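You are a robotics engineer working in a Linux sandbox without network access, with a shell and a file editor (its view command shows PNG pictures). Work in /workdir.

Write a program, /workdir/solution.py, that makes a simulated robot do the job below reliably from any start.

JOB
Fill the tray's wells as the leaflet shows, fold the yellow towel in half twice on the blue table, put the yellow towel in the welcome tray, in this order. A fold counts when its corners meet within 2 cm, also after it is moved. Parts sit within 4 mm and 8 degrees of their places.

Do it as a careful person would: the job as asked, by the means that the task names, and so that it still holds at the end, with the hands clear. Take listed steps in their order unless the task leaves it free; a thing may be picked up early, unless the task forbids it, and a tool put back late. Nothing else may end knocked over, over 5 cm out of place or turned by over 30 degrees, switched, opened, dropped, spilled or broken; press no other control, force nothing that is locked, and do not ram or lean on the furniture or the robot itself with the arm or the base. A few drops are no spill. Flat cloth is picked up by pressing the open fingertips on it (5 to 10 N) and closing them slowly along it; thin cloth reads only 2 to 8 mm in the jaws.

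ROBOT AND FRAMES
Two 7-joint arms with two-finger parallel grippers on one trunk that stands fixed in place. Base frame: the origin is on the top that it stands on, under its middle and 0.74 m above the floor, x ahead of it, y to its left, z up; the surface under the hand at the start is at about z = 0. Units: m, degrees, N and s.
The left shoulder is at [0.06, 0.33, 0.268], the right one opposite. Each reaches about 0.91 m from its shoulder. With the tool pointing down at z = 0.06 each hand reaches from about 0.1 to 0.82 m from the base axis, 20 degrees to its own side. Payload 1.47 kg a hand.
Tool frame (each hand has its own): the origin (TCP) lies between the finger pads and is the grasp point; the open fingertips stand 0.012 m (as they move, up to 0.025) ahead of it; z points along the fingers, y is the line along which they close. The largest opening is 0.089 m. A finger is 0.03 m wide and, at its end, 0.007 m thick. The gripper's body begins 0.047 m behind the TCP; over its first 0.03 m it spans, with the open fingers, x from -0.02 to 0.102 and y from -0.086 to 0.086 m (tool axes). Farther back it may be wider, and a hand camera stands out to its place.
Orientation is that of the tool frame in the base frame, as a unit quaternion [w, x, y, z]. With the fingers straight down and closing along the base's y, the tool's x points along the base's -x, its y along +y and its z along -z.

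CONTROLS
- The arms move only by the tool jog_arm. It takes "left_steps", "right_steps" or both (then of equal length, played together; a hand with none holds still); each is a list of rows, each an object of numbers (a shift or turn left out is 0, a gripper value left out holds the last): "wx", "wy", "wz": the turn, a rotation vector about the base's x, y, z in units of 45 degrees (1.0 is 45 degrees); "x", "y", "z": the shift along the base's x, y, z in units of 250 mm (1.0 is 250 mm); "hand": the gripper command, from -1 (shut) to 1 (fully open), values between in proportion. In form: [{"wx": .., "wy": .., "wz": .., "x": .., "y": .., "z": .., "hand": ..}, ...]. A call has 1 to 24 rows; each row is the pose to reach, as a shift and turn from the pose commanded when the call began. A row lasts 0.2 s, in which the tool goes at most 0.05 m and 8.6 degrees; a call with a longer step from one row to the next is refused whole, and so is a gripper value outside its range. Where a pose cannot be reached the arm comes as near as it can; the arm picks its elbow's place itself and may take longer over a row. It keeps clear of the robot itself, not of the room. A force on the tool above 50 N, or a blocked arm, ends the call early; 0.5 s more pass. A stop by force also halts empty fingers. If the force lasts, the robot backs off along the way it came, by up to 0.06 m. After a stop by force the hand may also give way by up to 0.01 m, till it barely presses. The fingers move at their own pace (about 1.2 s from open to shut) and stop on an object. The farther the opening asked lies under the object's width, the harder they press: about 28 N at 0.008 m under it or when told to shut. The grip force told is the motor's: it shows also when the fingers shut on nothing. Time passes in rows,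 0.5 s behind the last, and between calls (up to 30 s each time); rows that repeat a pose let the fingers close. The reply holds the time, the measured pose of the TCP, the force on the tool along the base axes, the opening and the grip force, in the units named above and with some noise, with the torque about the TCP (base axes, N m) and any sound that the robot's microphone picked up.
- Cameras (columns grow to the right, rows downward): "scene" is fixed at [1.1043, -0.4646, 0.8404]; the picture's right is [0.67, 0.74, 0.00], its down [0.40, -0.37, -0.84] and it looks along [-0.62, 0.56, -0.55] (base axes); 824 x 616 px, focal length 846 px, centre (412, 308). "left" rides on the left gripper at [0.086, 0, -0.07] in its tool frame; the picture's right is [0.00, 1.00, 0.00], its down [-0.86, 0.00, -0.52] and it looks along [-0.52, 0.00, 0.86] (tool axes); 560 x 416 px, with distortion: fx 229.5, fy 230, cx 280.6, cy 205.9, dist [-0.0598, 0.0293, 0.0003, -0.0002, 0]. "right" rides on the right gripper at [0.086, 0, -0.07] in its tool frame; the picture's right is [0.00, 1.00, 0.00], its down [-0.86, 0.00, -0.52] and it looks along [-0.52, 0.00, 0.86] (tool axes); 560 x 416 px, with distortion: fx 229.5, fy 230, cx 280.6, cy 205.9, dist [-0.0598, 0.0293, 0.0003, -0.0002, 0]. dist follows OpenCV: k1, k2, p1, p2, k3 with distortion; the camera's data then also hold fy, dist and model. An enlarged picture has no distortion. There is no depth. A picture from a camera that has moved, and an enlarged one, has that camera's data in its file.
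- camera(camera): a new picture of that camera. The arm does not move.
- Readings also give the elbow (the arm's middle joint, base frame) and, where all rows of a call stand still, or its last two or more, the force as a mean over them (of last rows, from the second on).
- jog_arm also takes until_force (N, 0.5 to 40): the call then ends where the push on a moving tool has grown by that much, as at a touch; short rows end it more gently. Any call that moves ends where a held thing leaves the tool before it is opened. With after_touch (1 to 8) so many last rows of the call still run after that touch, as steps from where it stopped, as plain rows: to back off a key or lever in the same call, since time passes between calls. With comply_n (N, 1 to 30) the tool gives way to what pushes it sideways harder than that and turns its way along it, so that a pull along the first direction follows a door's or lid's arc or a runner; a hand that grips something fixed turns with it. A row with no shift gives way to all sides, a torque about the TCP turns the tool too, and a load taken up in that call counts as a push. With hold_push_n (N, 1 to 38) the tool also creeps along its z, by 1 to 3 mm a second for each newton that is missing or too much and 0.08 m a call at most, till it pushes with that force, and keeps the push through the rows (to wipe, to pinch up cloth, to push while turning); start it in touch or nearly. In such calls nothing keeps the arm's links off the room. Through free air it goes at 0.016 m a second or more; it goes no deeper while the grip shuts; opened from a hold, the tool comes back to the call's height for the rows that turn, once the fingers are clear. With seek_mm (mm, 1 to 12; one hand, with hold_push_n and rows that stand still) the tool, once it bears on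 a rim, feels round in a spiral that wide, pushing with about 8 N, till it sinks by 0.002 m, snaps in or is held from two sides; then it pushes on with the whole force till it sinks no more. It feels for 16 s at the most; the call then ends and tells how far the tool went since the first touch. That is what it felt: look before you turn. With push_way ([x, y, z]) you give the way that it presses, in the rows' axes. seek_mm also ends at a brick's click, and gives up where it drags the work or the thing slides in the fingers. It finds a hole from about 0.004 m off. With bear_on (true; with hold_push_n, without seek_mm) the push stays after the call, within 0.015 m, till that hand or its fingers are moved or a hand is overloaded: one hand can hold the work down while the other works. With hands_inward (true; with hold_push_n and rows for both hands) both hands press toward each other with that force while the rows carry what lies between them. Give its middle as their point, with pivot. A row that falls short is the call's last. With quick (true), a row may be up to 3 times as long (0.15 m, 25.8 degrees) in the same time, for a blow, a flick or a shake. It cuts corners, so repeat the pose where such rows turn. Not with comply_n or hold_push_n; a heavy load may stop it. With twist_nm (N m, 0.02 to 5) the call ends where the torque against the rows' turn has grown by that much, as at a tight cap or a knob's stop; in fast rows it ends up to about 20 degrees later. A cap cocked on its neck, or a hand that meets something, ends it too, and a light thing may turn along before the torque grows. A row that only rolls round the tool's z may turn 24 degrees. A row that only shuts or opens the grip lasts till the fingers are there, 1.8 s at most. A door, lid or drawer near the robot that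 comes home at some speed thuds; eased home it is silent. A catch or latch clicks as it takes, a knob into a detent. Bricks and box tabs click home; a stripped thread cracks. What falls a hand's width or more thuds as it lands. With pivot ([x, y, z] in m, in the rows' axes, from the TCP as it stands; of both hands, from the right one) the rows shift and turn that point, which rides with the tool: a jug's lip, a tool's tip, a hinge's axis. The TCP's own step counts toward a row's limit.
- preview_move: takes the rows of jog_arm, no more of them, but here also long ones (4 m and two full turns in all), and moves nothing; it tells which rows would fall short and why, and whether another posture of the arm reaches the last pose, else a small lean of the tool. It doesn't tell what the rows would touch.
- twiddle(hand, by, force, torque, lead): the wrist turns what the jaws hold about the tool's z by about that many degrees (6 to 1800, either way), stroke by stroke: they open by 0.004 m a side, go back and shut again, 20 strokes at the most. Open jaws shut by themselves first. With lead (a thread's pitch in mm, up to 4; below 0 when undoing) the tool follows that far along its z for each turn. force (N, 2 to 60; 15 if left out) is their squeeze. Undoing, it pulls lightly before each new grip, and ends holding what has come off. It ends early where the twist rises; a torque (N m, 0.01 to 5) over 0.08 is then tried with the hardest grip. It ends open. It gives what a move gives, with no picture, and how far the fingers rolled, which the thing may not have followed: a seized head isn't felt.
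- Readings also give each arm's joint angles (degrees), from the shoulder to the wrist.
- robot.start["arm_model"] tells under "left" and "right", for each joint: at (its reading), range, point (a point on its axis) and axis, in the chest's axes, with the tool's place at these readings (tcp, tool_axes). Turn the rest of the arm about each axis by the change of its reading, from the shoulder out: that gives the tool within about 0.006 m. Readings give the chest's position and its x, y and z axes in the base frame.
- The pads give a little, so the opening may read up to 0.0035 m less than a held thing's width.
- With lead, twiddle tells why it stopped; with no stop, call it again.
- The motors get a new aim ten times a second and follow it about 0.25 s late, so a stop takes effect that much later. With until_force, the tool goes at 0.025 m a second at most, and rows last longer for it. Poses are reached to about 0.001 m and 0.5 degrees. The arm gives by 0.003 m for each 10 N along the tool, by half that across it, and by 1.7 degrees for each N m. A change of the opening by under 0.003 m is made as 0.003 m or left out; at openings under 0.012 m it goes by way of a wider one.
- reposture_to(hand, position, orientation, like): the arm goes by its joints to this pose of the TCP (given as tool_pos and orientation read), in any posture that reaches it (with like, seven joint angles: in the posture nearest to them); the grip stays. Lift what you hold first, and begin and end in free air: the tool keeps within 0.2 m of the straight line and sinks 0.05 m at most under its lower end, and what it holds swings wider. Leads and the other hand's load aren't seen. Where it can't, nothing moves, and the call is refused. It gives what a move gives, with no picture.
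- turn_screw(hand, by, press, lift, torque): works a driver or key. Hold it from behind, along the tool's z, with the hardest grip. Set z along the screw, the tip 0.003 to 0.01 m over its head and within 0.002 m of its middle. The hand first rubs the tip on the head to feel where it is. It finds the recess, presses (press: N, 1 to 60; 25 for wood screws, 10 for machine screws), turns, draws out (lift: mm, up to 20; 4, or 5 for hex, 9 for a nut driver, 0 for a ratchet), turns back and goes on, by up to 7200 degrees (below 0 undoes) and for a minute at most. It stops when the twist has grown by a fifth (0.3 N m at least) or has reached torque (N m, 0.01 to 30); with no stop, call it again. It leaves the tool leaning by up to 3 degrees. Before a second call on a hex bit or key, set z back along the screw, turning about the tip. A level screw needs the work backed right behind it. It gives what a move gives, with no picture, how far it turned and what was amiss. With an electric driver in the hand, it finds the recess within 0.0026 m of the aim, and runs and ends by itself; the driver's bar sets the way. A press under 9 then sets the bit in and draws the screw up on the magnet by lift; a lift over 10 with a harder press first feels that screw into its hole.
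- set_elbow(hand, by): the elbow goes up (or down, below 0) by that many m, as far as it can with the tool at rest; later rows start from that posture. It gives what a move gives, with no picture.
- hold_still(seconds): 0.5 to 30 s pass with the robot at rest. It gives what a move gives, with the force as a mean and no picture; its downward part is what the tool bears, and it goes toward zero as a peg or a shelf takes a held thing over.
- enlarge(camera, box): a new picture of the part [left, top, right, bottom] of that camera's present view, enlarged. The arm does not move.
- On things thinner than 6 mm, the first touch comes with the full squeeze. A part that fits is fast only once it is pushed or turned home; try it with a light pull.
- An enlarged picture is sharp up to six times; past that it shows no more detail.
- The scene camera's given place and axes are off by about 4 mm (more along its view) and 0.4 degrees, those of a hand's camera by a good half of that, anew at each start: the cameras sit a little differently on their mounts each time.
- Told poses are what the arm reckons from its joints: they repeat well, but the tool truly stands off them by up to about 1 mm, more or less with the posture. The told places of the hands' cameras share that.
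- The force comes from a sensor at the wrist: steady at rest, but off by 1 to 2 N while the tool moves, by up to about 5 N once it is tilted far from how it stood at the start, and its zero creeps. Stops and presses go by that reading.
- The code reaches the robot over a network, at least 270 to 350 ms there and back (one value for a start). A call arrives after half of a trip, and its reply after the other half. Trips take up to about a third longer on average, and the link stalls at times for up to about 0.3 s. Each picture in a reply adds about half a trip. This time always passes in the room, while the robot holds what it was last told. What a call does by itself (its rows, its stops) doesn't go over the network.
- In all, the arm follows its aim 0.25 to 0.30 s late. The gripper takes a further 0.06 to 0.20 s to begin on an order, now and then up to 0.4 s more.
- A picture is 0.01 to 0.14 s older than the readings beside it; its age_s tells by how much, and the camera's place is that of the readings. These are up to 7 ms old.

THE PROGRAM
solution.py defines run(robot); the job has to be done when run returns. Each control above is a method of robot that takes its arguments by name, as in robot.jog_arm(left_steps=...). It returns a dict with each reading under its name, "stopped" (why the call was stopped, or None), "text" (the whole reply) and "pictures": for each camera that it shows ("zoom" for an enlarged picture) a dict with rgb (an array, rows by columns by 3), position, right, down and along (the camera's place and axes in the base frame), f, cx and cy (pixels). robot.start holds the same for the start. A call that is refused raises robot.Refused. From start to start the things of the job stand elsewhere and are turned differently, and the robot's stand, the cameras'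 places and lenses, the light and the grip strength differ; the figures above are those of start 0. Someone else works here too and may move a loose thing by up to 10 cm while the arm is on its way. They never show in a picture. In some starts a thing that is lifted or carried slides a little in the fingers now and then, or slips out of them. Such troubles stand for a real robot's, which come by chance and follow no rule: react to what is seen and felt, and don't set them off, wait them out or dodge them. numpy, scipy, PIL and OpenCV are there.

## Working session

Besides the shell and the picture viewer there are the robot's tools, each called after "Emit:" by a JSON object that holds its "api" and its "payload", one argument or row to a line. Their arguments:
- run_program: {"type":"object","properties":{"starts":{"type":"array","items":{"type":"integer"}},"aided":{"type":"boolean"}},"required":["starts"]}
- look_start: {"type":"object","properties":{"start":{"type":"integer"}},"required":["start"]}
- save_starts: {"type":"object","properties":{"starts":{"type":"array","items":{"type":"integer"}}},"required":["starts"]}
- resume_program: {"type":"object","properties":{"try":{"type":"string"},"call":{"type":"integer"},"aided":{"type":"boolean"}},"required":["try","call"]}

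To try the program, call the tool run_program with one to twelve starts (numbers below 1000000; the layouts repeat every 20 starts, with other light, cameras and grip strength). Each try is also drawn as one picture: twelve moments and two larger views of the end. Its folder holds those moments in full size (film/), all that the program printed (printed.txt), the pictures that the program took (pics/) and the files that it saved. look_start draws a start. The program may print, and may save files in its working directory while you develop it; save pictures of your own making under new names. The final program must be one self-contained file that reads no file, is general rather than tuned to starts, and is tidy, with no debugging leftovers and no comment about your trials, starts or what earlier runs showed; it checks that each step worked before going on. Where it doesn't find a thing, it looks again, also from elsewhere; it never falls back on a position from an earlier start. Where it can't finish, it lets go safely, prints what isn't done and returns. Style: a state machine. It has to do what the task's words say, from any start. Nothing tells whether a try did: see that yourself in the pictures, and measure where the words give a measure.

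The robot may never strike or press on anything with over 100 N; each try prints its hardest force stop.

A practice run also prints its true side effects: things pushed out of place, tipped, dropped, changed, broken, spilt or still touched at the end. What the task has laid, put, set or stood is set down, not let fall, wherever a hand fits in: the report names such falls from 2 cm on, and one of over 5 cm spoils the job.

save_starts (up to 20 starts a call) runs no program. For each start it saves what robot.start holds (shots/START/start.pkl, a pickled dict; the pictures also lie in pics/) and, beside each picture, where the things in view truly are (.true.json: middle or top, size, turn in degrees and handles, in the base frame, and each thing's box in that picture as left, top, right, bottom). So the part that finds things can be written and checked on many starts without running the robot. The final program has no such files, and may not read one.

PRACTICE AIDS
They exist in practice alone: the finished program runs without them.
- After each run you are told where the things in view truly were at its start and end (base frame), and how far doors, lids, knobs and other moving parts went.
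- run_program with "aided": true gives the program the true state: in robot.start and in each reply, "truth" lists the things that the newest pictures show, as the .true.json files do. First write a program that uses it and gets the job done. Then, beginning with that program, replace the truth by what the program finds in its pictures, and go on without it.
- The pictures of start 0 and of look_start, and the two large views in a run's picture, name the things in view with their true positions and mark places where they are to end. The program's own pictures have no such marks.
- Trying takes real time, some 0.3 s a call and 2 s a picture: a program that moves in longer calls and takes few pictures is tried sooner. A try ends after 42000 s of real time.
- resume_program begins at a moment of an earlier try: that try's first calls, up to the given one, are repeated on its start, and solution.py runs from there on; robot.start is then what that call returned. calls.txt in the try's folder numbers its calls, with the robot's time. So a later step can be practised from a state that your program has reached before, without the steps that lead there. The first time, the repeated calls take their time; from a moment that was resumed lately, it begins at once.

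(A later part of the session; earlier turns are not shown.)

View /workdir/view/a.jpg

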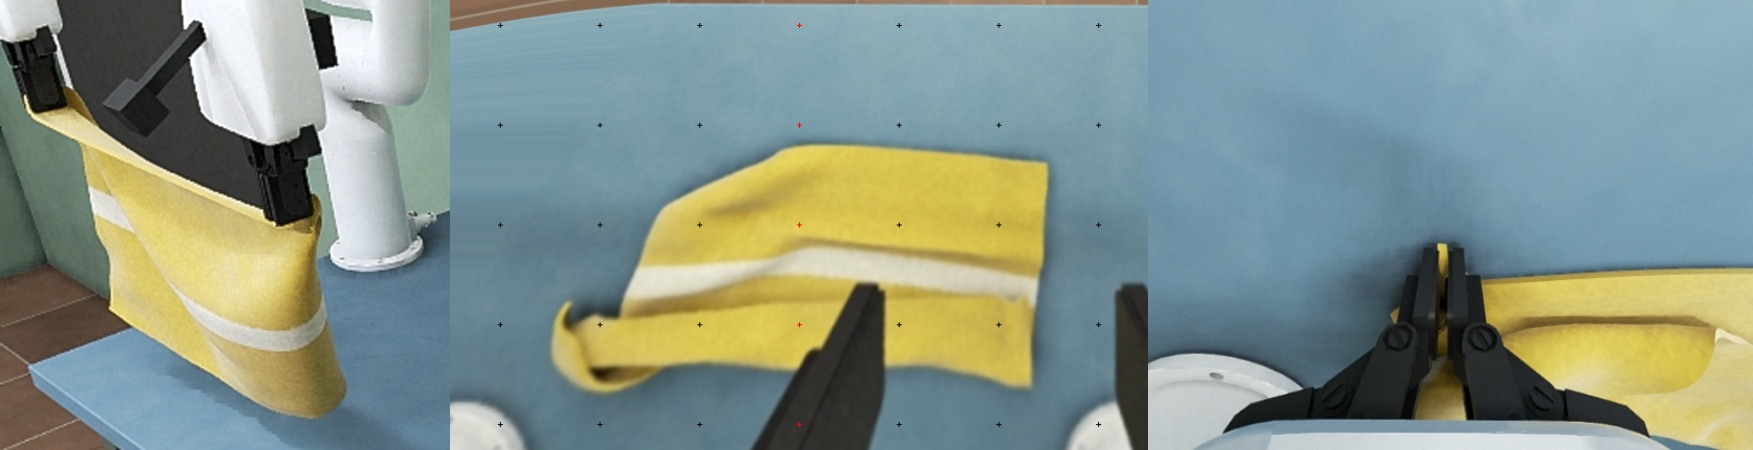

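```bash
cd /workdir; ls -la . dev runs; cat dev/p1_motion.py
```

```text
.:
total 36
drwxr-xr-x  8 agent agent 4096 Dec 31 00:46 .
drwxr-xr-x 22 root  root  4096 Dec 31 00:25 ..
drwxr-xr-x  3 agent agent 4096 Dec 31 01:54 dev
drwxr-xr-x  2 agent agent 4096 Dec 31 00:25 pics
drwxr-xr-x 14 agent agent 4096 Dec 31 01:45 runs
drwxr-xr-x 22 agent agent 4096 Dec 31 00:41 shots
-rw-r--r--  1 agent agent 1342 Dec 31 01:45 solution.py
drwxr-xr-x  3 agent agent 4096 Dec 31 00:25 start0
drwxr-xr-x  2 agent agent 4096 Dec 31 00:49 view

dev:
total 92
drwxr-xr-x 3 agent agent  4096 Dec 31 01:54 .
drwxr-xr-x 8 agent agent  4096 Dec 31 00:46 ..
drwxr-xr-x 2 agent agent  4096 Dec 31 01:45 __pycache__
-rw-r--r-- 1 agent agent  2012 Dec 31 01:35 dbg.py
-rw-r--r-- 1 agent agent  1558 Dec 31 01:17 kin.py
-rwxr-xr-x 1 agent agent   283 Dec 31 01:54 lg
-rw-r--r-- 1 agent agent  5723 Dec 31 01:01 lib0.py
-rw-r--r-- 1 agent agent   864 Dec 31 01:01 mont.py
-rw-r--r-- 1 agent agent 14775 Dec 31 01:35 p1_motion.py
-rw-r--r-- 1 agent agent  5700 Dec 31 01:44 p2_view.py
-rw-r--r-- 1 agent agent   434 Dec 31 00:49 t1.py
-rw-r--r-- 1 agent agent  2012 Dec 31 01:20 t2.py
-rw-r--r-- 1 agent agent   492 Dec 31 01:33 t3.py
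-rw-r--r-- 1 agent agent  1361 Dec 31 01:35 t4.py
-rw-r--r-- 1 agent agent  2017 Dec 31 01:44 t5.py
-rw-r--r-- 1 agent agent   395 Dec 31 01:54 t6.py
-rw-r--r-- 1 agent agent  1217 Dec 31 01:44 tl.py
-rw-r--r-- 1 agent agent  1450 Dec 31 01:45 x1.py

runs:
total 56
drwxr-xr-x 14 agent agent 4096 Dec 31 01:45 .
drwxr-xr-x  8 agent agent 4096 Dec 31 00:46 ..
drwxr-xr-x  3 agent agent 4096 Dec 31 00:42 002_start1
drwxr-xr-x  4 agent agent 4096 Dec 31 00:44 003_start1
drwxr-xr-x  4 agent agent 4096 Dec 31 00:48 004_start1
drwxr-xr-x  4 agent agent 4096 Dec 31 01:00 005_start1
drwxr-xr-x  4 agent agent 4096 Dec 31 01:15 006_start1
drwxr-xr-x  4 agent agent 4096 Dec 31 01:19 007_start13
drwxr-xr-x  4 agent agent 4096 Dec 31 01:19 007_start16
drwxr-xr-x  4 agent agent 4096 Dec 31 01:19 007_start3
drwxr-xr-x  4 agent agent 4096 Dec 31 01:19 007_start7
drwxr-xr-x  4 agent agent 4096 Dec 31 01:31 008_start1
drwxr-xr-x  4 agent agent 4096 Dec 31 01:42 009_start1
drwxr-xr-x  4 agent agent 4096 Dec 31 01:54 010_start1
import itertools
from collections import namedtuple

import cv2
import numpy as np
from scipy import ndimage
from scipy.optimize import least_squares
from scipy.spatial.transform import Rotation

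# ----------------------------------------------------------------------------
# Geometry
# ----------------------------------------------------------------------------

HANDS = ("left", "right")
SIDE = {"left": 1.0, "right": -1.0}
SHOULDER = {"left": np.array([0.06, 0.33]), "right": np.array([0.06, -0.33])}
FULL_OPENING = 0.089
ELBOW_MIN_X = -0.03          # farther back, the elbow would meet the wall
UP = np.array([0.0, 0.0, 1.0])

Pose = namedtuple("Pose", "p R")


class Setback(Exception):
    """A step did not work; the state machine looks again and retries."""


def wrap(angle, period=360.0):
    return (angle + period / 2) % period - period / 2


def heading(v):
    return float(np.degrees(np.arctan2(v[1], v[0])))


def direction(angle):
    return np.array([np.cos(np.radians(angle)), np.sin(np.radians(angle))])


def unit(v):
    return np.asarray(v, float) / max(np.linalg.norm(v), 1e-12)


def at(xy, z):
    return np.array([xy[0], xy[1], z], float)


def turn(vector):
    """Rotation matrix of a rotation vector in degrees."""
    return Rotation.from_rotvec(vector, degrees=True).as_matrix()


def turn_between(R0, R1):
    """Rotation vector (degrees) that takes orientation R0 to R1."""
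    return Rotation.from_matrix(R1 @ R0.T).as_rotvec(degrees=True)


def downward(yaw, pitch=0.0, roll=0.0):
    """Fingers down, the camera side (tool x) toward yaw; pitch swings the tips to that side."""
    c, s = direction(yaw)
    level = np.array([[c, s, 0.0], [s, -c, 0.0], [0.0, 0.0, -1.0]])
    return level @ turn([0.0, pitch, 0.0]) @ turn([roll, 0.0, 0.0])


def azimuth(hand, p):
    return heading(np.asarray(p)[:2] - SHOULDER[hand])


def tip_reach(opening):
    """How far the fingertips stand ahead of the TCP at this opening."""
    sine = -0.151 + opening / 0.11
    return 0.025 - 0.055 * (0.9885 - np.sqrt(1 - sine ** 2))


def rows_between(a, b, step):
    angle = np.linalg.norm(turn_between(a.R, b.R))
    return max(1, int(np.ceil(max(np.linalg.norm(b.p - a.p) / step, angle / 7.5))))


def line(a, b, step=0.04, rows=None):
    """Poses along the straight way from a to b, without a."""
    rows = rows or rows_between(a, b, step)
    spin = turn_between(a.R, b.R)
    return [Pose(a.p + (b.p - a.p) * k / rows, turn(spin * k / rows) @ a.R) for k in range(1, rows + 1)]


def polyline(poses, step=0.04):
    return [pose for a, b in zip(poses, poses[1:]) for pose in line(a, b, step)]


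def arc(hand, a, b, bulge=0.0):
    """A way from a to b round the shoulder that never winds the wrist past its stop."""
    def polar(pose):
        lean = Rotation.align_vectors([pose.R[:, 2]], [-UP])[0]
        angle = azimuth(hand, pose.p)
        wrist = wrap(heading(lean.inv().apply(pose.R[:, 0])) - angle)
        radius = np.linalg.norm(pose.p[:2] - SHOULDER[hand])
        return np.array([angle, radius, pose.p[2], wrist, *lean.as_rotvec(degrees=True)])

    first, last = polar(a), polar(b)

    def pose_at(u):
        c = first + (last - first) * u
        radius = c[1] + max(0.0, bulge - c[1]) * min(1.0, 4 * u, 4 * (1 - u))
        return Pose(at(SHOULDER[hand] + radius * direction(c[0]), c[2]), turn(c[4:]) @ downward(c[0] + c[3]))

    fine = [pose_at(u) for u in np.linspace(0, 1, 41)]
    effort = [max(np.linalg.norm(n.p - m.p) / 0.045, np.linalg.norm(turn_between(m.R, n.R)) / 7.5, 1e-6)
              for m, n in zip(fine, fine[1:])]
    total = np.concatenate([[0.0], np.cumsum(effort)])
    marks = np.linspace(0, total[-1], int(np.ceil(total[-1])) + 1)[1:]
    return [pose_at(u) for u in np.interp(marks, total, np.linspace(0, 1, 41))]


# ----------------------------------------------------------------------------
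# Arms
# ----------------------------------------------------------------------------

class ArmModel:
    """Foresees an arm's joints along a path, for many postures at once."""

    def __init__(self, hand, model, chest):
        self.hand = hand
        self.zero = np.array(model["at"])
        self.limits = np.array(model["range"])
        self.points = np.array(model["point"]) + chest
        self.axes = np.array([unit(axis) for axis in model["axis"]])
        self.tcp = np.array(model["tcp"]) + chest
        self.tool = Rotation.from_matrix(np.array(model["tool_axes"]).T).as_matrix()
        self.cross = np.array([np.cross(np.eye(3), axis) for axis in self.axes])

    def forward(self, q):
        """Joint points, joint axes, TCP and tool orientation for postures q (n by 7)."""
        angles = np.radians(q - self.zero)[:, :, None, None]
        spins = np.eye(3) + np.sin(angles) * self.cross + (1 - np.cos(angles)) * (self.cross @ self.cross)
        R, shift = np.tile(np.eye(3), (len(q), 1, 1)), np.zeros((len(q), 3))
        points, axes = [], []
        for j in range(7):
            points.append(R @ self.points[j] + shift)
            axes.append(R @ self.axes[j])
            R = R @ spins[:, j]
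            shift = points[-1] - R @ self.points[j]
        return np.stack(points, 1), np.stack(axes, 1), R @ self.tcp + shift, R @ self.tool

    def solve(self, q, pose, rounds=2, keep_first=False):
        """Least joint motion from q toward the pose, as the arm itself moves; also the miss."""
        q = q.copy()
        for done in range(rounds + 1):
            points, axes, tcp, R = self.forward(q)
            error = np.hstack([pose.p - tcp, Rotation.from_matrix(pose.R @ R.transpose(0, 2, 1)).as_rotvec()])
            if done == rounds:
                return q, np.linalg.norm(error * [1, 1, 1, 0.1, 0.1, 0.1], axis=1)
            Jt = np.concatenate([np.cross(axes, tcp[:, None] - points), axes], 2)
            if keep_first:
                Jt[:, 0] = 0.0
            gram = Jt.transpose(0, 2, 1) @ Jt + 1e-6 * np.eye(6)
            step = np.degrees(Jt @ np.linalg.solve(gram, error[..., None]))[..., 0]
            q += step / np.maximum(1.0, np.abs(step).max(1, keepdims=True) / 25.0)

    def margin(self, q):
        """Room (m) left to the wall, the post and the joint stops; below 0 there is none."""
        points = self.forward(q)[0]
        elbow = points[:, 3]
        wall = np.minimum(elbow[:, 0] - ELBOW_MIN_X, points[:, 2, 0] - ELBOW_MIN_X + 0.04)
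        post = np.hypot(elbow[:, 0] - 0.02 + 0.16 * elbow[:, 2], elbow[:, 1]) - 0.085
        stops = np.minimum(q - self.limits[:, 0], self.limits[:, 1] - q).min(1)
        stretch = q[:, 3] - 32.0
        height = elbow[:, 2] - np.where(elbow[:, 1] > 0.4, 0.38, 0.28)
        return np.min([wall, post, height, (stops - 1.5) * 0.004, stretch * 0.002], 0)

    def postures(self, pose):
        """Elbow-up postures that reach the pose, with the elbow swung to various sides."""
        sign = -SIDE[self.hand]
        toward = azimuth(self.hand, pose.p - 0.25 * pose.R[:, 2])
        swings = np.arange(-105.0, 106.0, 15.0)
        q = np.zeros((len(swings), 7))
        q[:] = [0.0, -15.0, 0.0, 115.0, 0.0, 70.0, -sign * wrap(heading(pose.R[:, 1]) + 90.0 - toward)]
        q[:, 0], q[:, 2] = sign * (toward + swings), -sign * swings * 0.8
        q, miss = self.solve(q, pose, rounds=14, keep_first=True)
        q[:, 6] = wrap(q[:, 6])
        return q[(miss < 0.001) & (self.margin(q) > 0) & (np.abs(q[:, 4]) < 120) & (q[:, 5] > 5)]

    def trace(self, q, path):
        """The postures at the end of a jogged path and the least margin on the way."""
        margin = np.full(len(q), 1.0)
        for pose in path:
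            q, miss = self.solve(q, pose)
            margin = np.minimum(margin, np.where(miss < 0.004, self.margin(q), -1.0))
        return q, margin

    def best_posture(self, path, near):
        """The posture at path[0] from which the rest is safest to jog, or None."""
        q = self.postures(path[0])
        if not len(q):
            return None
        margin = np.minimum(self.margin(q), self.trace(q, path[1:])[1])
        merit = np.minimum(margin, 0.04) - 5e-5 * np.abs(q - near).sum(1) - 1e-4 * np.abs(q[:, 4])
        merit[margin <= 0] = -np.inf
        return q[np.argmax(merit)] if np.isfinite(merit.max()) else None

    def joint_route(self, q0, q1):
        """Postures to pass on a joint move from q0 to q1 that stays high and off the wall."""
        ends = self.forward(np.array([q0, q1]))[2]
        floor = ends[:, 2].min() - 0.025
        vias = []
        for q, p in zip((q0, q1), ends):
            angle = np.clip(azimuth(self.hand, p), -60.0, 60.0)
            pose = Pose(at(SHOULDER[self.hand] + 0.44 * direction(angle), ends[:, 2].max() + 0.03),
                        downward(angle + SIDE[self.hand] * np.clip(q[6], -150, 150)))
            options = self.postures(pose)
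            vias.append([options[np.argmin(np.abs(options - q).sum(1))]] if len(options) else [])
        for stops in ([], vias[0], vias[1], vias[0] + vias[1]):
            route, allowed = [], min(0.0, self.margin(q0[None])[0]) - 0.004
            for a, b in zip([q0] + stops, stops + [q1]):
                q = np.linspace(a, b, 17)
                tcp = self.forward(q)[2]
                if self.margin(q).min() < allowed or tcp[:, 2].min() < floor:
                    break
                wide = np.linalg.norm(tcp - np.linspace(tcp[0], tcp[-1], 17), axis=1).max() > 0.15
                route += [q[8], b] if wide else [b]
            else:
                return route
        return None


class Body:
    """The robot's controls, in base-frame poses and openings."""

    def __init__(self, robot):
        self.robot = robot
        self.state = robot.start
        chest = np.array(robot.start["chest position"])
        self.arms = {hand: ArmModel(hand, robot.start["arm_model"][hand], chest) for hand in HANDS}

    def call(self, control, **arguments):
        try:
            reply = getattr(self.robot, control)(**arguments)
        except self.robot.Refused as refusal:
            raise Setback(f"{control} was refused: {refusal}") from None
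        if "left_tool_pos" in reply:
            self.state = reply
        return reply

    def pose(self, hand):
        w, x, y, z = self.state[hand + "_orientation"]
        return Pose(np.array(self.state[hand + "_tool_pos"]), Rotation.from_quat([x, y, z, w]).as_matrix())

    def joints(self, hand):
        return np.array(self.state[hand + "_joint angles"])

    def opening(self, hand):
        return self.state[hand + "_opening"]

    def force(self, hand):
        return np.array(self.state[hand + "_ft_force"])

    def rows(self, hand, path, opening=None):
        here, rows = self.pose(hand), []
        for pose in path:
            values = np.concatenate([(pose.p - here.p) / 0.25, turn_between(here.R, pose.R) / 45.0])
            rows.append(dict(zip(("x", "y", "z", "wx", "wy", "wz"), values.tolist())))
            if opening is not None:
                rows[-1]["hand"] = self.grip_value(opening)
        return rows

    @staticmethod
    def grip_value(opening):
        return float(np.clip(2 * opening / FULL_OPENING - 1, -1, 1))

    def jog(self, paths, opening=None, **options):
        """Plays the hands' paths together. True if an until_force touch ended them."""
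        length = max(len(path) for path in paths.values())
        paths = {hand: path + path[-1:] * (length - len(path)) for hand, path in paths.items()}
        for first in range(0, length, 23):
            steps = {}
            for hand, path in paths.items():
                part = path[first:first + 23]
                lead_in = line(self.pose(hand), part[0], step=0.049)[:-1]
                steps[hand + "_steps"] = self.rows(hand, lead_in[:1] + part, opening)
            longest = max(map(len, steps.values()))
            steps = {key: rows + rows[-1:] * (longest - len(rows)) for key, rows in steps.items()}
            stopped = self.call("jog_arm", **steps, **options)["stopped"]
            if stopped and "until_force" in options and "as was asked" in stopped:
                return True
            if stopped:
                raise Setback(stopped.split(";")[0])
            for hand, path in paths.items():
                if np.linalg.norm(self.pose(hand).p - path[first:first + 23][-1].p) > 0.012:
                    raise Setback(f"the {hand} hand fell short of its aim")
        return False

    def move(self, targets, opening=None, step=0.04, **options):
        """Straight moves of one or both hands that end together."""
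        rows = max(rows_between(self.pose(hand), pose, step) for hand, pose in targets.items())
        paths = {hand: line(self.pose(hand), pose, rows=rows) for hand, pose in targets.items()}
        return self.jog(paths, opening, **options)

    def shifted(self, hand, shift):
        here = self.pose(hand)
        return Pose(here.p + shift, here.R)

    def grip(self, hands, opening):
        self.call("jog_arm", **{hand + "_steps": [{"hand": self.grip_value(opening)}] for hand in hands})

    def can_do(self, hand, path):
        return self.arms[hand].best_posture(path, self.joints(hand)) is not None

    def travel(self, plans, opening=None):
        """Takes each hand through free air to plan[0], in a posture fit for the rest of its plan."""
        paths = {}
        for hand, plan in plans.items():
            arm, q = self.arms[hand], self.joints(hand)[None]
            allowed = min(0.0, arm.margin(q)[0]) - 0.003
            for bulge in (0.0, 0.42):
                path = arc(hand, self.pose(hand), plan[0], bulge)
                end, margin = arm.trace(q, path)
                if margin[0] > allowed and arm.trace(end, plan)[1][0] > 0.003:
                    paths[hand] = path
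                    break
            else:
                self.reposture(hand, plan)
                if opening is not None:
                    paths[hand] = plan[:1]
        if paths:
            self.jog(paths, opening)

    def reposture(self, hand, plan):
        arm = self.arms[hand]
        goal = arm.best_posture(plan, self.joints(hand))
        route = None if goal is None else arm.joint_route(self.joints(hand), goal)
        if route is None:
            raise Setback(f"the {hand} arm has no safe way there")
        _, _, tcps, turns = arm.forward(np.array(route))
        poses = [Pose(p, R) for p, R in zip(tcps[:-1], turns[:-1])] + plan[:1]
        for q, pose in zip(route, poses):
            x, y, z, w = Rotation.from_matrix(pose.R).as_quat().tolist()
            reply = self.call("reposture_to", hand=hand, position=pose.p.tolist(),
                              orientation=[w, x, y, z], like=q.tolist())
            if reply["stopped"]:
                raise Setback(reply["stopped"].split(";")[0])
```

```bash
cd /workdir; cat dev/p2_view.py; cat dev/dbg.py; cat dev/x1.py; cat dev/tl.py; cat dev/mont.py; cat dev/lg; cat solution.py
```

```text
from p1_motion import *
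#<
# ----------------------------------------------------------------------------
# Pictures
# ----------------------------------------------------------------------------

TABLE_FRONT = 0.51
CAMERA_IN_TOOL = np.array([0.086, 0.0, -0.07])


class Grid:
    """A raster on a level plane: columns along u, rows along v (u turned left)."""

    def __init__(self, middle, size, cell, angle=0.0):
        self.cell = cell
        self.axes = np.array([direction(angle), direction(angle + 90.0)])
        self.shape = (int(size[1] / cell) + 1, int(size[0] / cell) + 1)
        self.origin = np.asarray(middle, float)[:2] - (np.array(self.shape[::-1]) - 1) * cell / 2 @ self.axes

    def to_xy(self, cells):
        return self.origin + np.asarray(cells, float) * self.cell @ self.axes

    def to_cell(self, xy):
        return (np.asarray(xy, float)[..., :2] - self.origin) @ self.axes.T / self.cell

    def points(self, z):
        xy = self.to_xy(np.stack(np.meshgrid(np.arange(self.shape[1]), np.arange(self.shape[0])), -1))
        return np.dstack([xy, np.full(self.shape, z)])

    def read(self, raster, xy):
        cells = self.to_cell(xy)
        return ndimage.map_coordinates(raster.astype(np.float32), [cells[..., 1], cells[..., 0]], order=1)


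class View:
    """A picture with its camera. Colours are told relative to the table's blue."""

    def __init__(self, picture, mount=None, table_colour=None):
        self.told_position = np.array(picture["position"], float)
        told = np.array([picture["right"], picture["down"], picture["along"]], float)
        self.told_axes = Rotation.from_matrix(told).as_matrix()
        self.focal = np.array([picture["f"], picture.get("fy", picture["f"])])
        self.centre = np.array([picture["cx"], picture["cy"]])
        self.dist = picture.get("dist")
        self.remount(np.zeros(6) if mount is None else mount)
        self.rgb = cv2.GaussianBlur(picture["rgb"].astype(np.float32), (0, 0), 0.7) + 4.0
        self.size = np.array(self.rgb.shape[1::-1])
        self.table_colour = self.find_table_colour() if table_colour is None else table_colour
        red, green, blue = np.moveaxis(np.log(self.rgb / self.table_colour), 2, 0)
        # warmth, greenness and lightness; all three are 0 on the table
        self.tones = np.dstack([red - blue, green - (red + blue) / 2, (red + green + blue) / 3]).astype(np.float32)

    def remount(self, mount):
        """Corrects the told camera place by a shift (m) and a turn (degrees) in its own axes."""
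        self.position = self.told_position + mount[:3] @ self.told_axes
        self.axes = turn(mount[3:]) @ self.told_axes

    def find_table_colour(self):
        spots = Grid((0.25, 0.25), (0.5, 1.2), 0.008).points(0.0).reshape(-1, 3)
        colours = self.sample(self.rgb, spots[self.sees(spots)])
        colours = colours[(colours[:, 2] > 1.1 * colours[:, 0]) & (colours[:, 2] > 50)]
        return np.median(colours, 0) if len(colours) > 20 else np.array([108.0, 131.0, 151.0])

    def project(self, points):
        local = (np.asarray(points, float) - self.position) @ self.axes.T
        plane = local[..., :2] / np.maximum(local[..., 2:], 1e-3)
        if self.dist is not None:
            k1, k2, p1, p2, k3 = self.dist
            x, y = plane[..., 0], plane[..., 1]
            r = np.minimum(x * x + y * y, 4.0)
            plane = np.stack([x * k + 2 * p1 * x * y + p2 * (r + 2 * x * x),
                              y * k + p1 * (r + 2 * y * y) + 2 * p2 * x * y], -1)
        return plane * self.focal + self.centre - 0.5

    def rays(self, pixels):
        plane = (np.asarray(pixels, float) + 0.5 - self.centre) / self.focal
        if self.dist is not None:
            plane = cv2.undistortPoints(plane.reshape(-1, 1, 2), np.eye(3), np.array(self.dist, float)).reshape(plane.shape)
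        return np.concatenate([plane, np.ones(plane.shape[:-1] + (1,))], -1) @ self.axes

    def on_level(self, pixels, z):
        rays = self.rays(pixels)
        return self.position + rays * ((z - self.position[2]) / np.minimum(rays[..., 2:], -1e-3))

    def sees(self, points, border=2):
        pixels = self.project(points)
        ahead = (np.asarray(points) - self.position) @ self.axes[2] > 0.02
        return ahead & np.all((pixels >= border) & (pixels <= self.size - 1 - border), -1)

    @staticmethod
    def read(image, pixels):
        flat = np.clip(pixels, -1e4, 1e4).astype(np.float32).reshape(-1, 2)
        padded = np.zeros((-(-max(len(flat), 1) // 1024) * 1024, 2), np.float32)
        padded[:len(flat)] = flat
        values = cv2.remap(image, padded.reshape(-1, 1024, 2), None, cv2.INTER_LINEAR, borderMode=cv2.BORDER_REPLICATE)
        return values.reshape(len(padded), -1)[:len(flat)].reshape(pixels.shape[:-1] + image.shape[2:])

    def sample(self, image, points):
        return self.read(image, self.project(points))


def is_yellow(tones):
    warmth, green = tones[..., 0], tones[..., 1]
    return (warmth > 0.7) & (green > 0.06 + 0.07 * warmth)


def is_pale(tones):
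    warmth, green, light = np.moveaxis(tones, -1, 0)
    return (warmth > 0.25) & (warmth < 1.0) & (green > -0.06) & (green < 0.16) & (light > -0.35)


def is_black(tones):
    return (tones[..., 2] < -0.9) & (tones[..., 0] > 0.1) & (tones[..., 0] < 0.8)


def disc(radius):
    return cv2.getStructuringElement(cv2.MORPH_ELLIPSE, (2 * int(radius) + 1,) * 2)


def largest_blob(mask):
    count, labels, stats, _ = cv2.connectedComponentsWithStats(mask.astype(np.uint8))
    if count < 2:
        return np.zeros(mask.shape, bool)
    return labels == 1 + np.argmax(stats[1:, cv2.CC_STAT_AREA])
import time, numpy as np, pickle, json, os
class Spy:
    """dev wrapper: logs every call to log.txt, keeps truth"""
    def __init__(s,robot):
        s._r=robot; s.start=robot.start; s.Refused=robot.Refused; s.t0=time.time(); s.f=open('log.txt','w'); s.truth={}; s.n=0; s.last=robot.start; s._tr(robot.start); s.lastpic=None
    def _tr(s,r):
        for t in r.get('truth') or []: s.truth[t['name']]=t
    def thing(s,n): return next(t for k,t in s.truth.items() if n in k)
    def log(s,*a): print(*a,file=s.f,flush=True)
    def __getattr__(s,name):
        def f(**k):
            s.n+=1
            d={a:(len(v) if a.endswith('steps') else v) for a,v in k.items() if a not in('like','orientation','position')}
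            try: r=getattr(s._r,name)(**k)
            except s.Refused as e: s.log(s.n,name,d,'REFUSED',e); raise
            s._tr(r); x=''
            if 'left_tool_pos' in r:
                s.last=r
                for h in ('left','right'):
                    if h+'_steps' in k or k.get('hand')==h: x+=f" |{h[0]} {r[h+'_tool_pos']} o={r[h+'_opening']} F={r[h+'_ft_force']} e={r[h+'_elbow'][0]:.2f}"
            ex=[l[:150] for l in r['text'].split('\n') if any(w in l for w in ['reach','sound','heard','short','stopped','first touch','hardest'])]
            s.log(f"{s.n} t={s.last['t']:.0f}/{time.time()-s.t0:.0f}",name,d,x,*ex)
            if r.get('pictures') and r.get('truth'):
                import glob
                fs=sorted(glob.glob('pics/*.png'))
                if fs: json.dump(r['truth'],open(fs[-1].replace('.png','.true.json'),'w'))
            return r
        return f
    def towel(s,m='',cam='scene',show=True):
        s.camera(camera=cam); t=s.thing('towel'); C=np.array(t['own_corners'])
        msg=f"[{s.last['t']:.0f}/{time.time()-s.t0:.0f}] {m} C={(C*1000).round().astype(int).tolist()} open={t['lies_open']} top={t['top_z']} o={s.last['left_opening']},{s.last['right_opening']}"
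        s.log(msg)
        if show: print(msg,flush=True)
        return C
from p1_motion import *
from dbg import Spy
def pinch(b,T,g=0.045,push=7,rows=6,z0=0.036,hover=0.09,then=None):
    plans={}
    for h,(xy,yaw) in T.items():
        R=downward(yaw); plans[h]=[Pose(at(xy,hover),R)]+line(Pose(at(xy,hover),R),Pose(at(xy,0.03),R))+(then[h] if then else [])
    b.travel(plans,g)
    b.move({h:Pose(at(xy,z0),downward(yaw)) for h,(xy,yaw) in T.items()})
    b.call('jog_arm',hold_push_n=push,**{h+'_steps':[dict(hand=b.grip_value(g))]*2+[dict(hand=b.grip_value(g*(1-k/rows))) for k in range(1,rows+1)] for h in T})
def both(x,yl,yr,z,pitch=0,roll=0): return {'left':Pose(np.array([x,yl,z]),downward(0,pitch,roll)),'right':Pose(np.array([x,yr,z]),downward(0,pitch,-roll))}
def qpinch(b,T,g=0.045,push=6,rows=4,z0=0.045,hover=0.08,each=False):
    plans={}
    for h,(xy,yaw) in T.items():
        R=downward(yaw); plans[h]=[Pose(at(xy,hover),R)]+line(Pose(at(xy,hover),R),Pose(at(xy,0.03),R))
    b.travel(plans,g)
    b.move({h:Pose(at(xy,z0),downward(yaw)) for h,(xy,yaw) in T.items()})
    for grp in ([[h] for h in T] if each else [list(T)]):
        b.move({h:Pose(at(T[h][0],0.021),downward(T[h][1])) for h in grp},step=0.005,until_force=push)
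    b.call('jog_arm',**{h+'_steps':[dict(hand=b.grip_value(g*(1-k/rows))) for k in range(1,rows+1)] for h in T})
def taut(b,x,z,y0,y1=0.28):
    b.move(both(x,y0,-y0,z)); b.move(both(x,y1,-y1,z),until_force=2.5); return (b.pose('left').p[1]-b.pose('right').p[1])/2-0.003
from p2_view import *
import glob,json,os,pickle,sys
np.set_printoptions(precision=4,suppress=True,linewidth=160)
def pic(path):
    p=json.load(open(path.replace('.png','.json'))); p['rgb']=cv2.imread(path)[...,::-1].copy(); return p
def run_dir(r='last'): return sorted(glob.glob('/workdir/runs/*'))[-1] if r=='last' else sorted(glob.glob(f'/workdir/runs/{r}*'))[-1]
def pics(r,pat=''): return [f for f in sorted(glob.glob(run_dir(r)+'/pics/*.png')) if pat in os.path.basename(f)]
def topview(v,g,z=0.004,ticks=0.1):
    im=np.clip(v.sample(v.rgb,g.points(z)),0,255).astype(np.uint8)[...,::-1].copy()
    if ticks:
        for x in np.arange(0,0.6,ticks):
            for y in np.arange(-0.5,1,ticks): cv2.drawMarker(im,tuple(int(round(c)) for c in g.to_cell([x,y])),(0,0,255) if abs(y)<1e-6 else (0,0,0),0,5)
    return im
def show(ims,cols,name='a',q=88):
    h=max(i.shape[0] for i in ims); w=max(i.shape[1] for i in ims)
    ims=[np.pad(i if i.ndim==3 else np.dstack([i]*3),((0,h-i.shape[0]),(0,w-i.shape[1]),(0,0))) for i in ims]
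    while len(ims)%cols: ims.append(np.zeros_like(ims[0]))
    cv2.imwrite(f'/workdir/view/{name}.jpg',np.vstack([np.hstack(ims[i:i+cols]) for i in range(0,len(ims),cols)]),[1,q])
import sys,glob,cv2,numpy as np,os
run=sys.argv[1]; pat=sys.argv[2] if len(sys.argv)>2 else ''; cols=int(sys.argv[3]) if len(sys.argv)>3 else 4
d=sorted(glob.glob(f'/workdir/runs/{run}*'))[-1] if run!='last' else sorted(glob.glob('/workdir/runs/*'))[-1]
fs=[f for f in sorted(glob.glob(d+'/pics/*.png')) if not os.path.basename(f).startswith('000') and any(p in os.path.basename(f) for p in pat.split(','))]
if len(sys.argv)>4: fs=eval('fs['+sys.argv[4]+']')
w=int(os.environ.get('W',1600))//cols; h=w*3//4; ims=[]
for f in fs:
    im=cv2.resize(cv2.imread(f),(w,h),interpolation=cv2.INTER_AREA); cv2.putText(im,os.path.basename(f)[:-4],(4,16),0,0.5,(0,0,255),1); ims.append(im)
while len(ims)%cols: ims.append(np.zeros_like(ims[0]))
cv2.imwrite('/workdir/view/a.jpg',np.vstack([np.hstack(ims[i:i+cols]) for i in range(0,len(ims),cols)]),[1,88]); print(d,len(fs))
#!/bin/bash
d=$(ls -d /workdir/runs/${1:-*}* | tail -1)
grep -vE "camera|^\[" $d/log.txt | sed -E "s/hardest press[^N]*N//; s/'(left|right)_steps': /\1/g; s/stopped in row ([0-9]+) \(([a-z]+) hand\)/STOP \1 \2/; s/the force on the tool changed.*//; s/jog_arm //" | cut -c1-${2:-230}
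import sys; sys.path.insert(0,'/workdir/dev')
from x1 import *
def run(robot):
    s=Spy(robot); b=Body(s); C=np.array([[386, -138, 3]])/1000
    d=direction(110); n=direction(200)
    qpinch(b,{'right':(C[0][:2]+0.02*d+0.017*n,20),'left':([0.255,0.215],20)},each=True)
    s.camera(camera='left'); s.camera(camera='right')
    b.move(both(0.40,0.18,-0.18,0.17))
    y=taut(b,0.47,0.35,0.195); s.towel('taut %.3f'%y)
    b.jog({h:polyline([b.pose(h),both(0.25,y,-y,0.13,-20)[h],both(0.23,y,-y,0.05,-20)[h]],0.035) for h in HANDS})
    b.grip(HANDS,0.06)
    b.move(both(0.42,0.2,-0.2,0.27)); C=s.towel('released'); s.camera(camera='left'); s.camera(camera='right')
    far=sorted(sorted(C,key=lambda c:-c[0])[:2],key=lambda c:-c[1]); L,Rr=far[0][:2],far[1][:2]
    print('far',L,Rr,np.linalg.norm(L-Rr))
    if np.linalg.norm(L-Rr)<0.42: return
    d=unit(L-Rr); n=np.array([-d[1],d[0]]); yaw=heading(d)-90
    qpinch(b,{'left':(L-0.02*d+0.017*n,yaw),'right':(Rr+0.02*d+0.017*n,yaw)},z0=0.036)
    s.camera(camera='left'); s.camera(camera='right')
    y=np.linalg.norm(L-Rr)/2-0.0425
    b.move(both(0.45,y,-y,0.17)); y=taut(b,0.47,0.35,y); s.towel('taut %.3f'%y)
    b.jog({h:polyline([b.pose(h),both(0.28,y,-y,0.17)[h],both(0.37,y,-y,0.10)[h]],0.03) for h in HANDS}); C=s.towel('half')
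    s.camera(camera='left'); s.camera(camera='right')
```

View /workdir/start0/pics/000_scene.png

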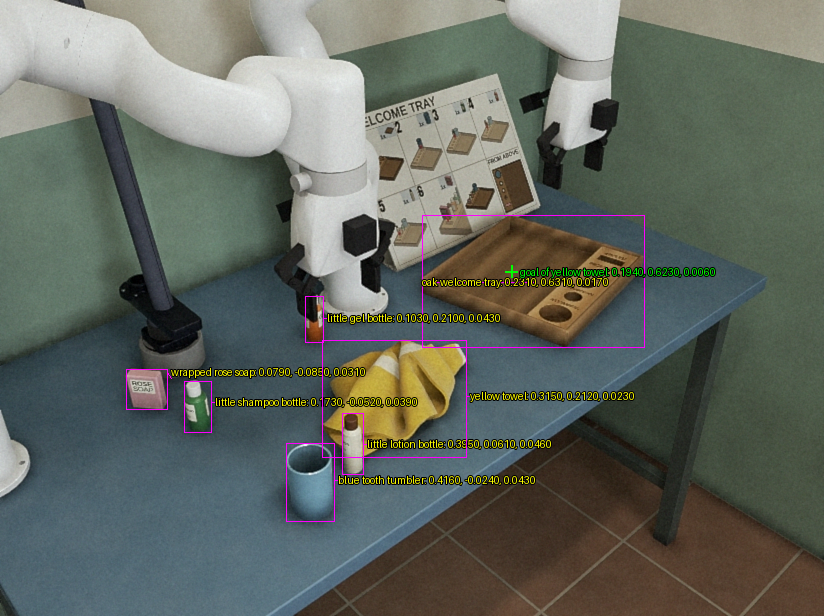

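```bash
cd /workdir; ls runs/010_start1 runs/010_start1/pics runs/004_start1/pics runs/005_start1/pics | head -150; cat shots/0/pics/*scene*.true.json 2>/dev/null | head -c 3500; ls shots/0 shots/0/pics
```

```text
runs/004_start1/pics:
000_left.json
000_left.png
000_right.json
000_right.png
000_scene.json
000_scene.png
002_left.json
002_left.png
003_zoom.json
003_zoom.png
006_left.json
006_left.png
007_zoom.json
007_zoom.png
009_left.json
009_left.png
010_zoom.json
010_zoom.png
013_left.json
013_left.png
014_zoom.json
014_zoom.png
018_right.json
018_right.png
019_zoom.json
019_zoom.png
022_right.json
022_right.png
023_zoom.json
023_zoom.png
026_right.json
026_right.png
027_zoom.json
027_zoom.png

runs/005_start1/pics:
000_left.json
000_left.png
000_right.json
000_right.png
000_scene.json
000_scene.png
011_left.json
011_left.png
027_left.json
027_left.png
073_left.json
073_left.png
083_scene.json
083_scene.png

runs/010_start1:
calls.txt
film
film.png
log.txt
pics
printed.txt
solution.py

runs/010_start1/pics:
107_right.json
107_right.png
116_left.json
116_left.png
116_left.true.json
117_right.json
117_right.png
117_right.true.json
122_scene.json
122_scene.png
122_scene.true.json
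126_scene.json
126_scene.png
126_scene.true.json
127_left.json
127_left.png
127_left.true.json
128_right.json
128_right.png
128_right.true.json
{"time_s": 0.0, "things": [{"name": "oak welcome tray", "centre": [0.231, 0.631, 0.017], "size": [0.3, 0.32, 0.034], "yaw": -168.0, "tilt": 0, "foot_top_z": [0.0, 0.034], "box": [422, 215, 644, 347]}, {"name": "blue tooth tumbler", "centre": [0.416, -0.024, 0.043], "size": [0.058, 0.055, 0.085], "yaw": -115.0, "tilt": 0, "foot_top_z": [0.0, 0.085], "box": [286, 443, 334, 521]}, {"name": "little shampoo bottle", "centre": [0.173, -0.052, 0.039], "size": [0.031, 0.031, 0.078], "yaw": -3.0, "tilt": 0, "foot_top_z": [0.0, 0.078], "box": [184, 381, 211, 432]}, {"name": "little gel bottle", "centre": [0.103, 0.21, 0.043], "size": [0.028, 0.028, 0.085], "yaw": -34.0, "tilt": 0, "foot_top_z": [0.0, 0.085], "box": [305, 296, 323, 342]}, {"name": "little lotion bottle", "centre": [0.395, 0.061, 0.046], "size": [0.026, 0.026, 0.092], "yaw": -12.0, "tilt": 0, "foot_top_z": [0.0, 0.092], "box": [342, 413, 363, 474]}, {"name": "wrapped rose soap", "centre": [0.079, -0.085, 0.031], "size": [0.049, 0.019, 0.062], "yaw": 41.0, "tilt": 0, "foot_top_z": [0.0, 0.062], "box": [126, 369, 167, 409]}, {"name": "yellow towel", "centre": [0.315, 0.212, 0.023], "corners": [[0.302, 0.351, 0.011], [0.303, 0.077, 0.008], [0.381, 0.068, 0.003], [0.339, 0.339, 0.015]], "top_z": 0.07, "own_corners": [[0.236, 0.146, 0.009], [0.335, 0.295, 0.003], [0.315, 0.238, 0.07], [0.381, 0.068, 0.003]], "lies_open": 0.25, "box": [322, 340, 466, 457]}, {"name": "blue table", "top": [0.17, 0.3, 0.0], "size": [1.34, 0.68], "yaw": 90.0}, {"name": "welcome tray", "top": [0.194, 0.623, 0.006], "size": [0.204, 0.3], "yaw": -168.0}]}shots/0:
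pics
start.pkl

shots/0/pics:
000_left.json
000_left.png
000_left.true.json
000_right.json
000_right.png
000_right.true.json
000_scene.json
000_scene.png
000_scene.true.json
```

```bash
cd /workdir; python3 dev/mont.py 004 '' 4 ':8'; cp view/a.jpg view/b.jpg; python3 dev/mont.py 005 left 3
```

```text
/workdir/runs/004_start1 8
/workdir/runs/005_start1 3
```

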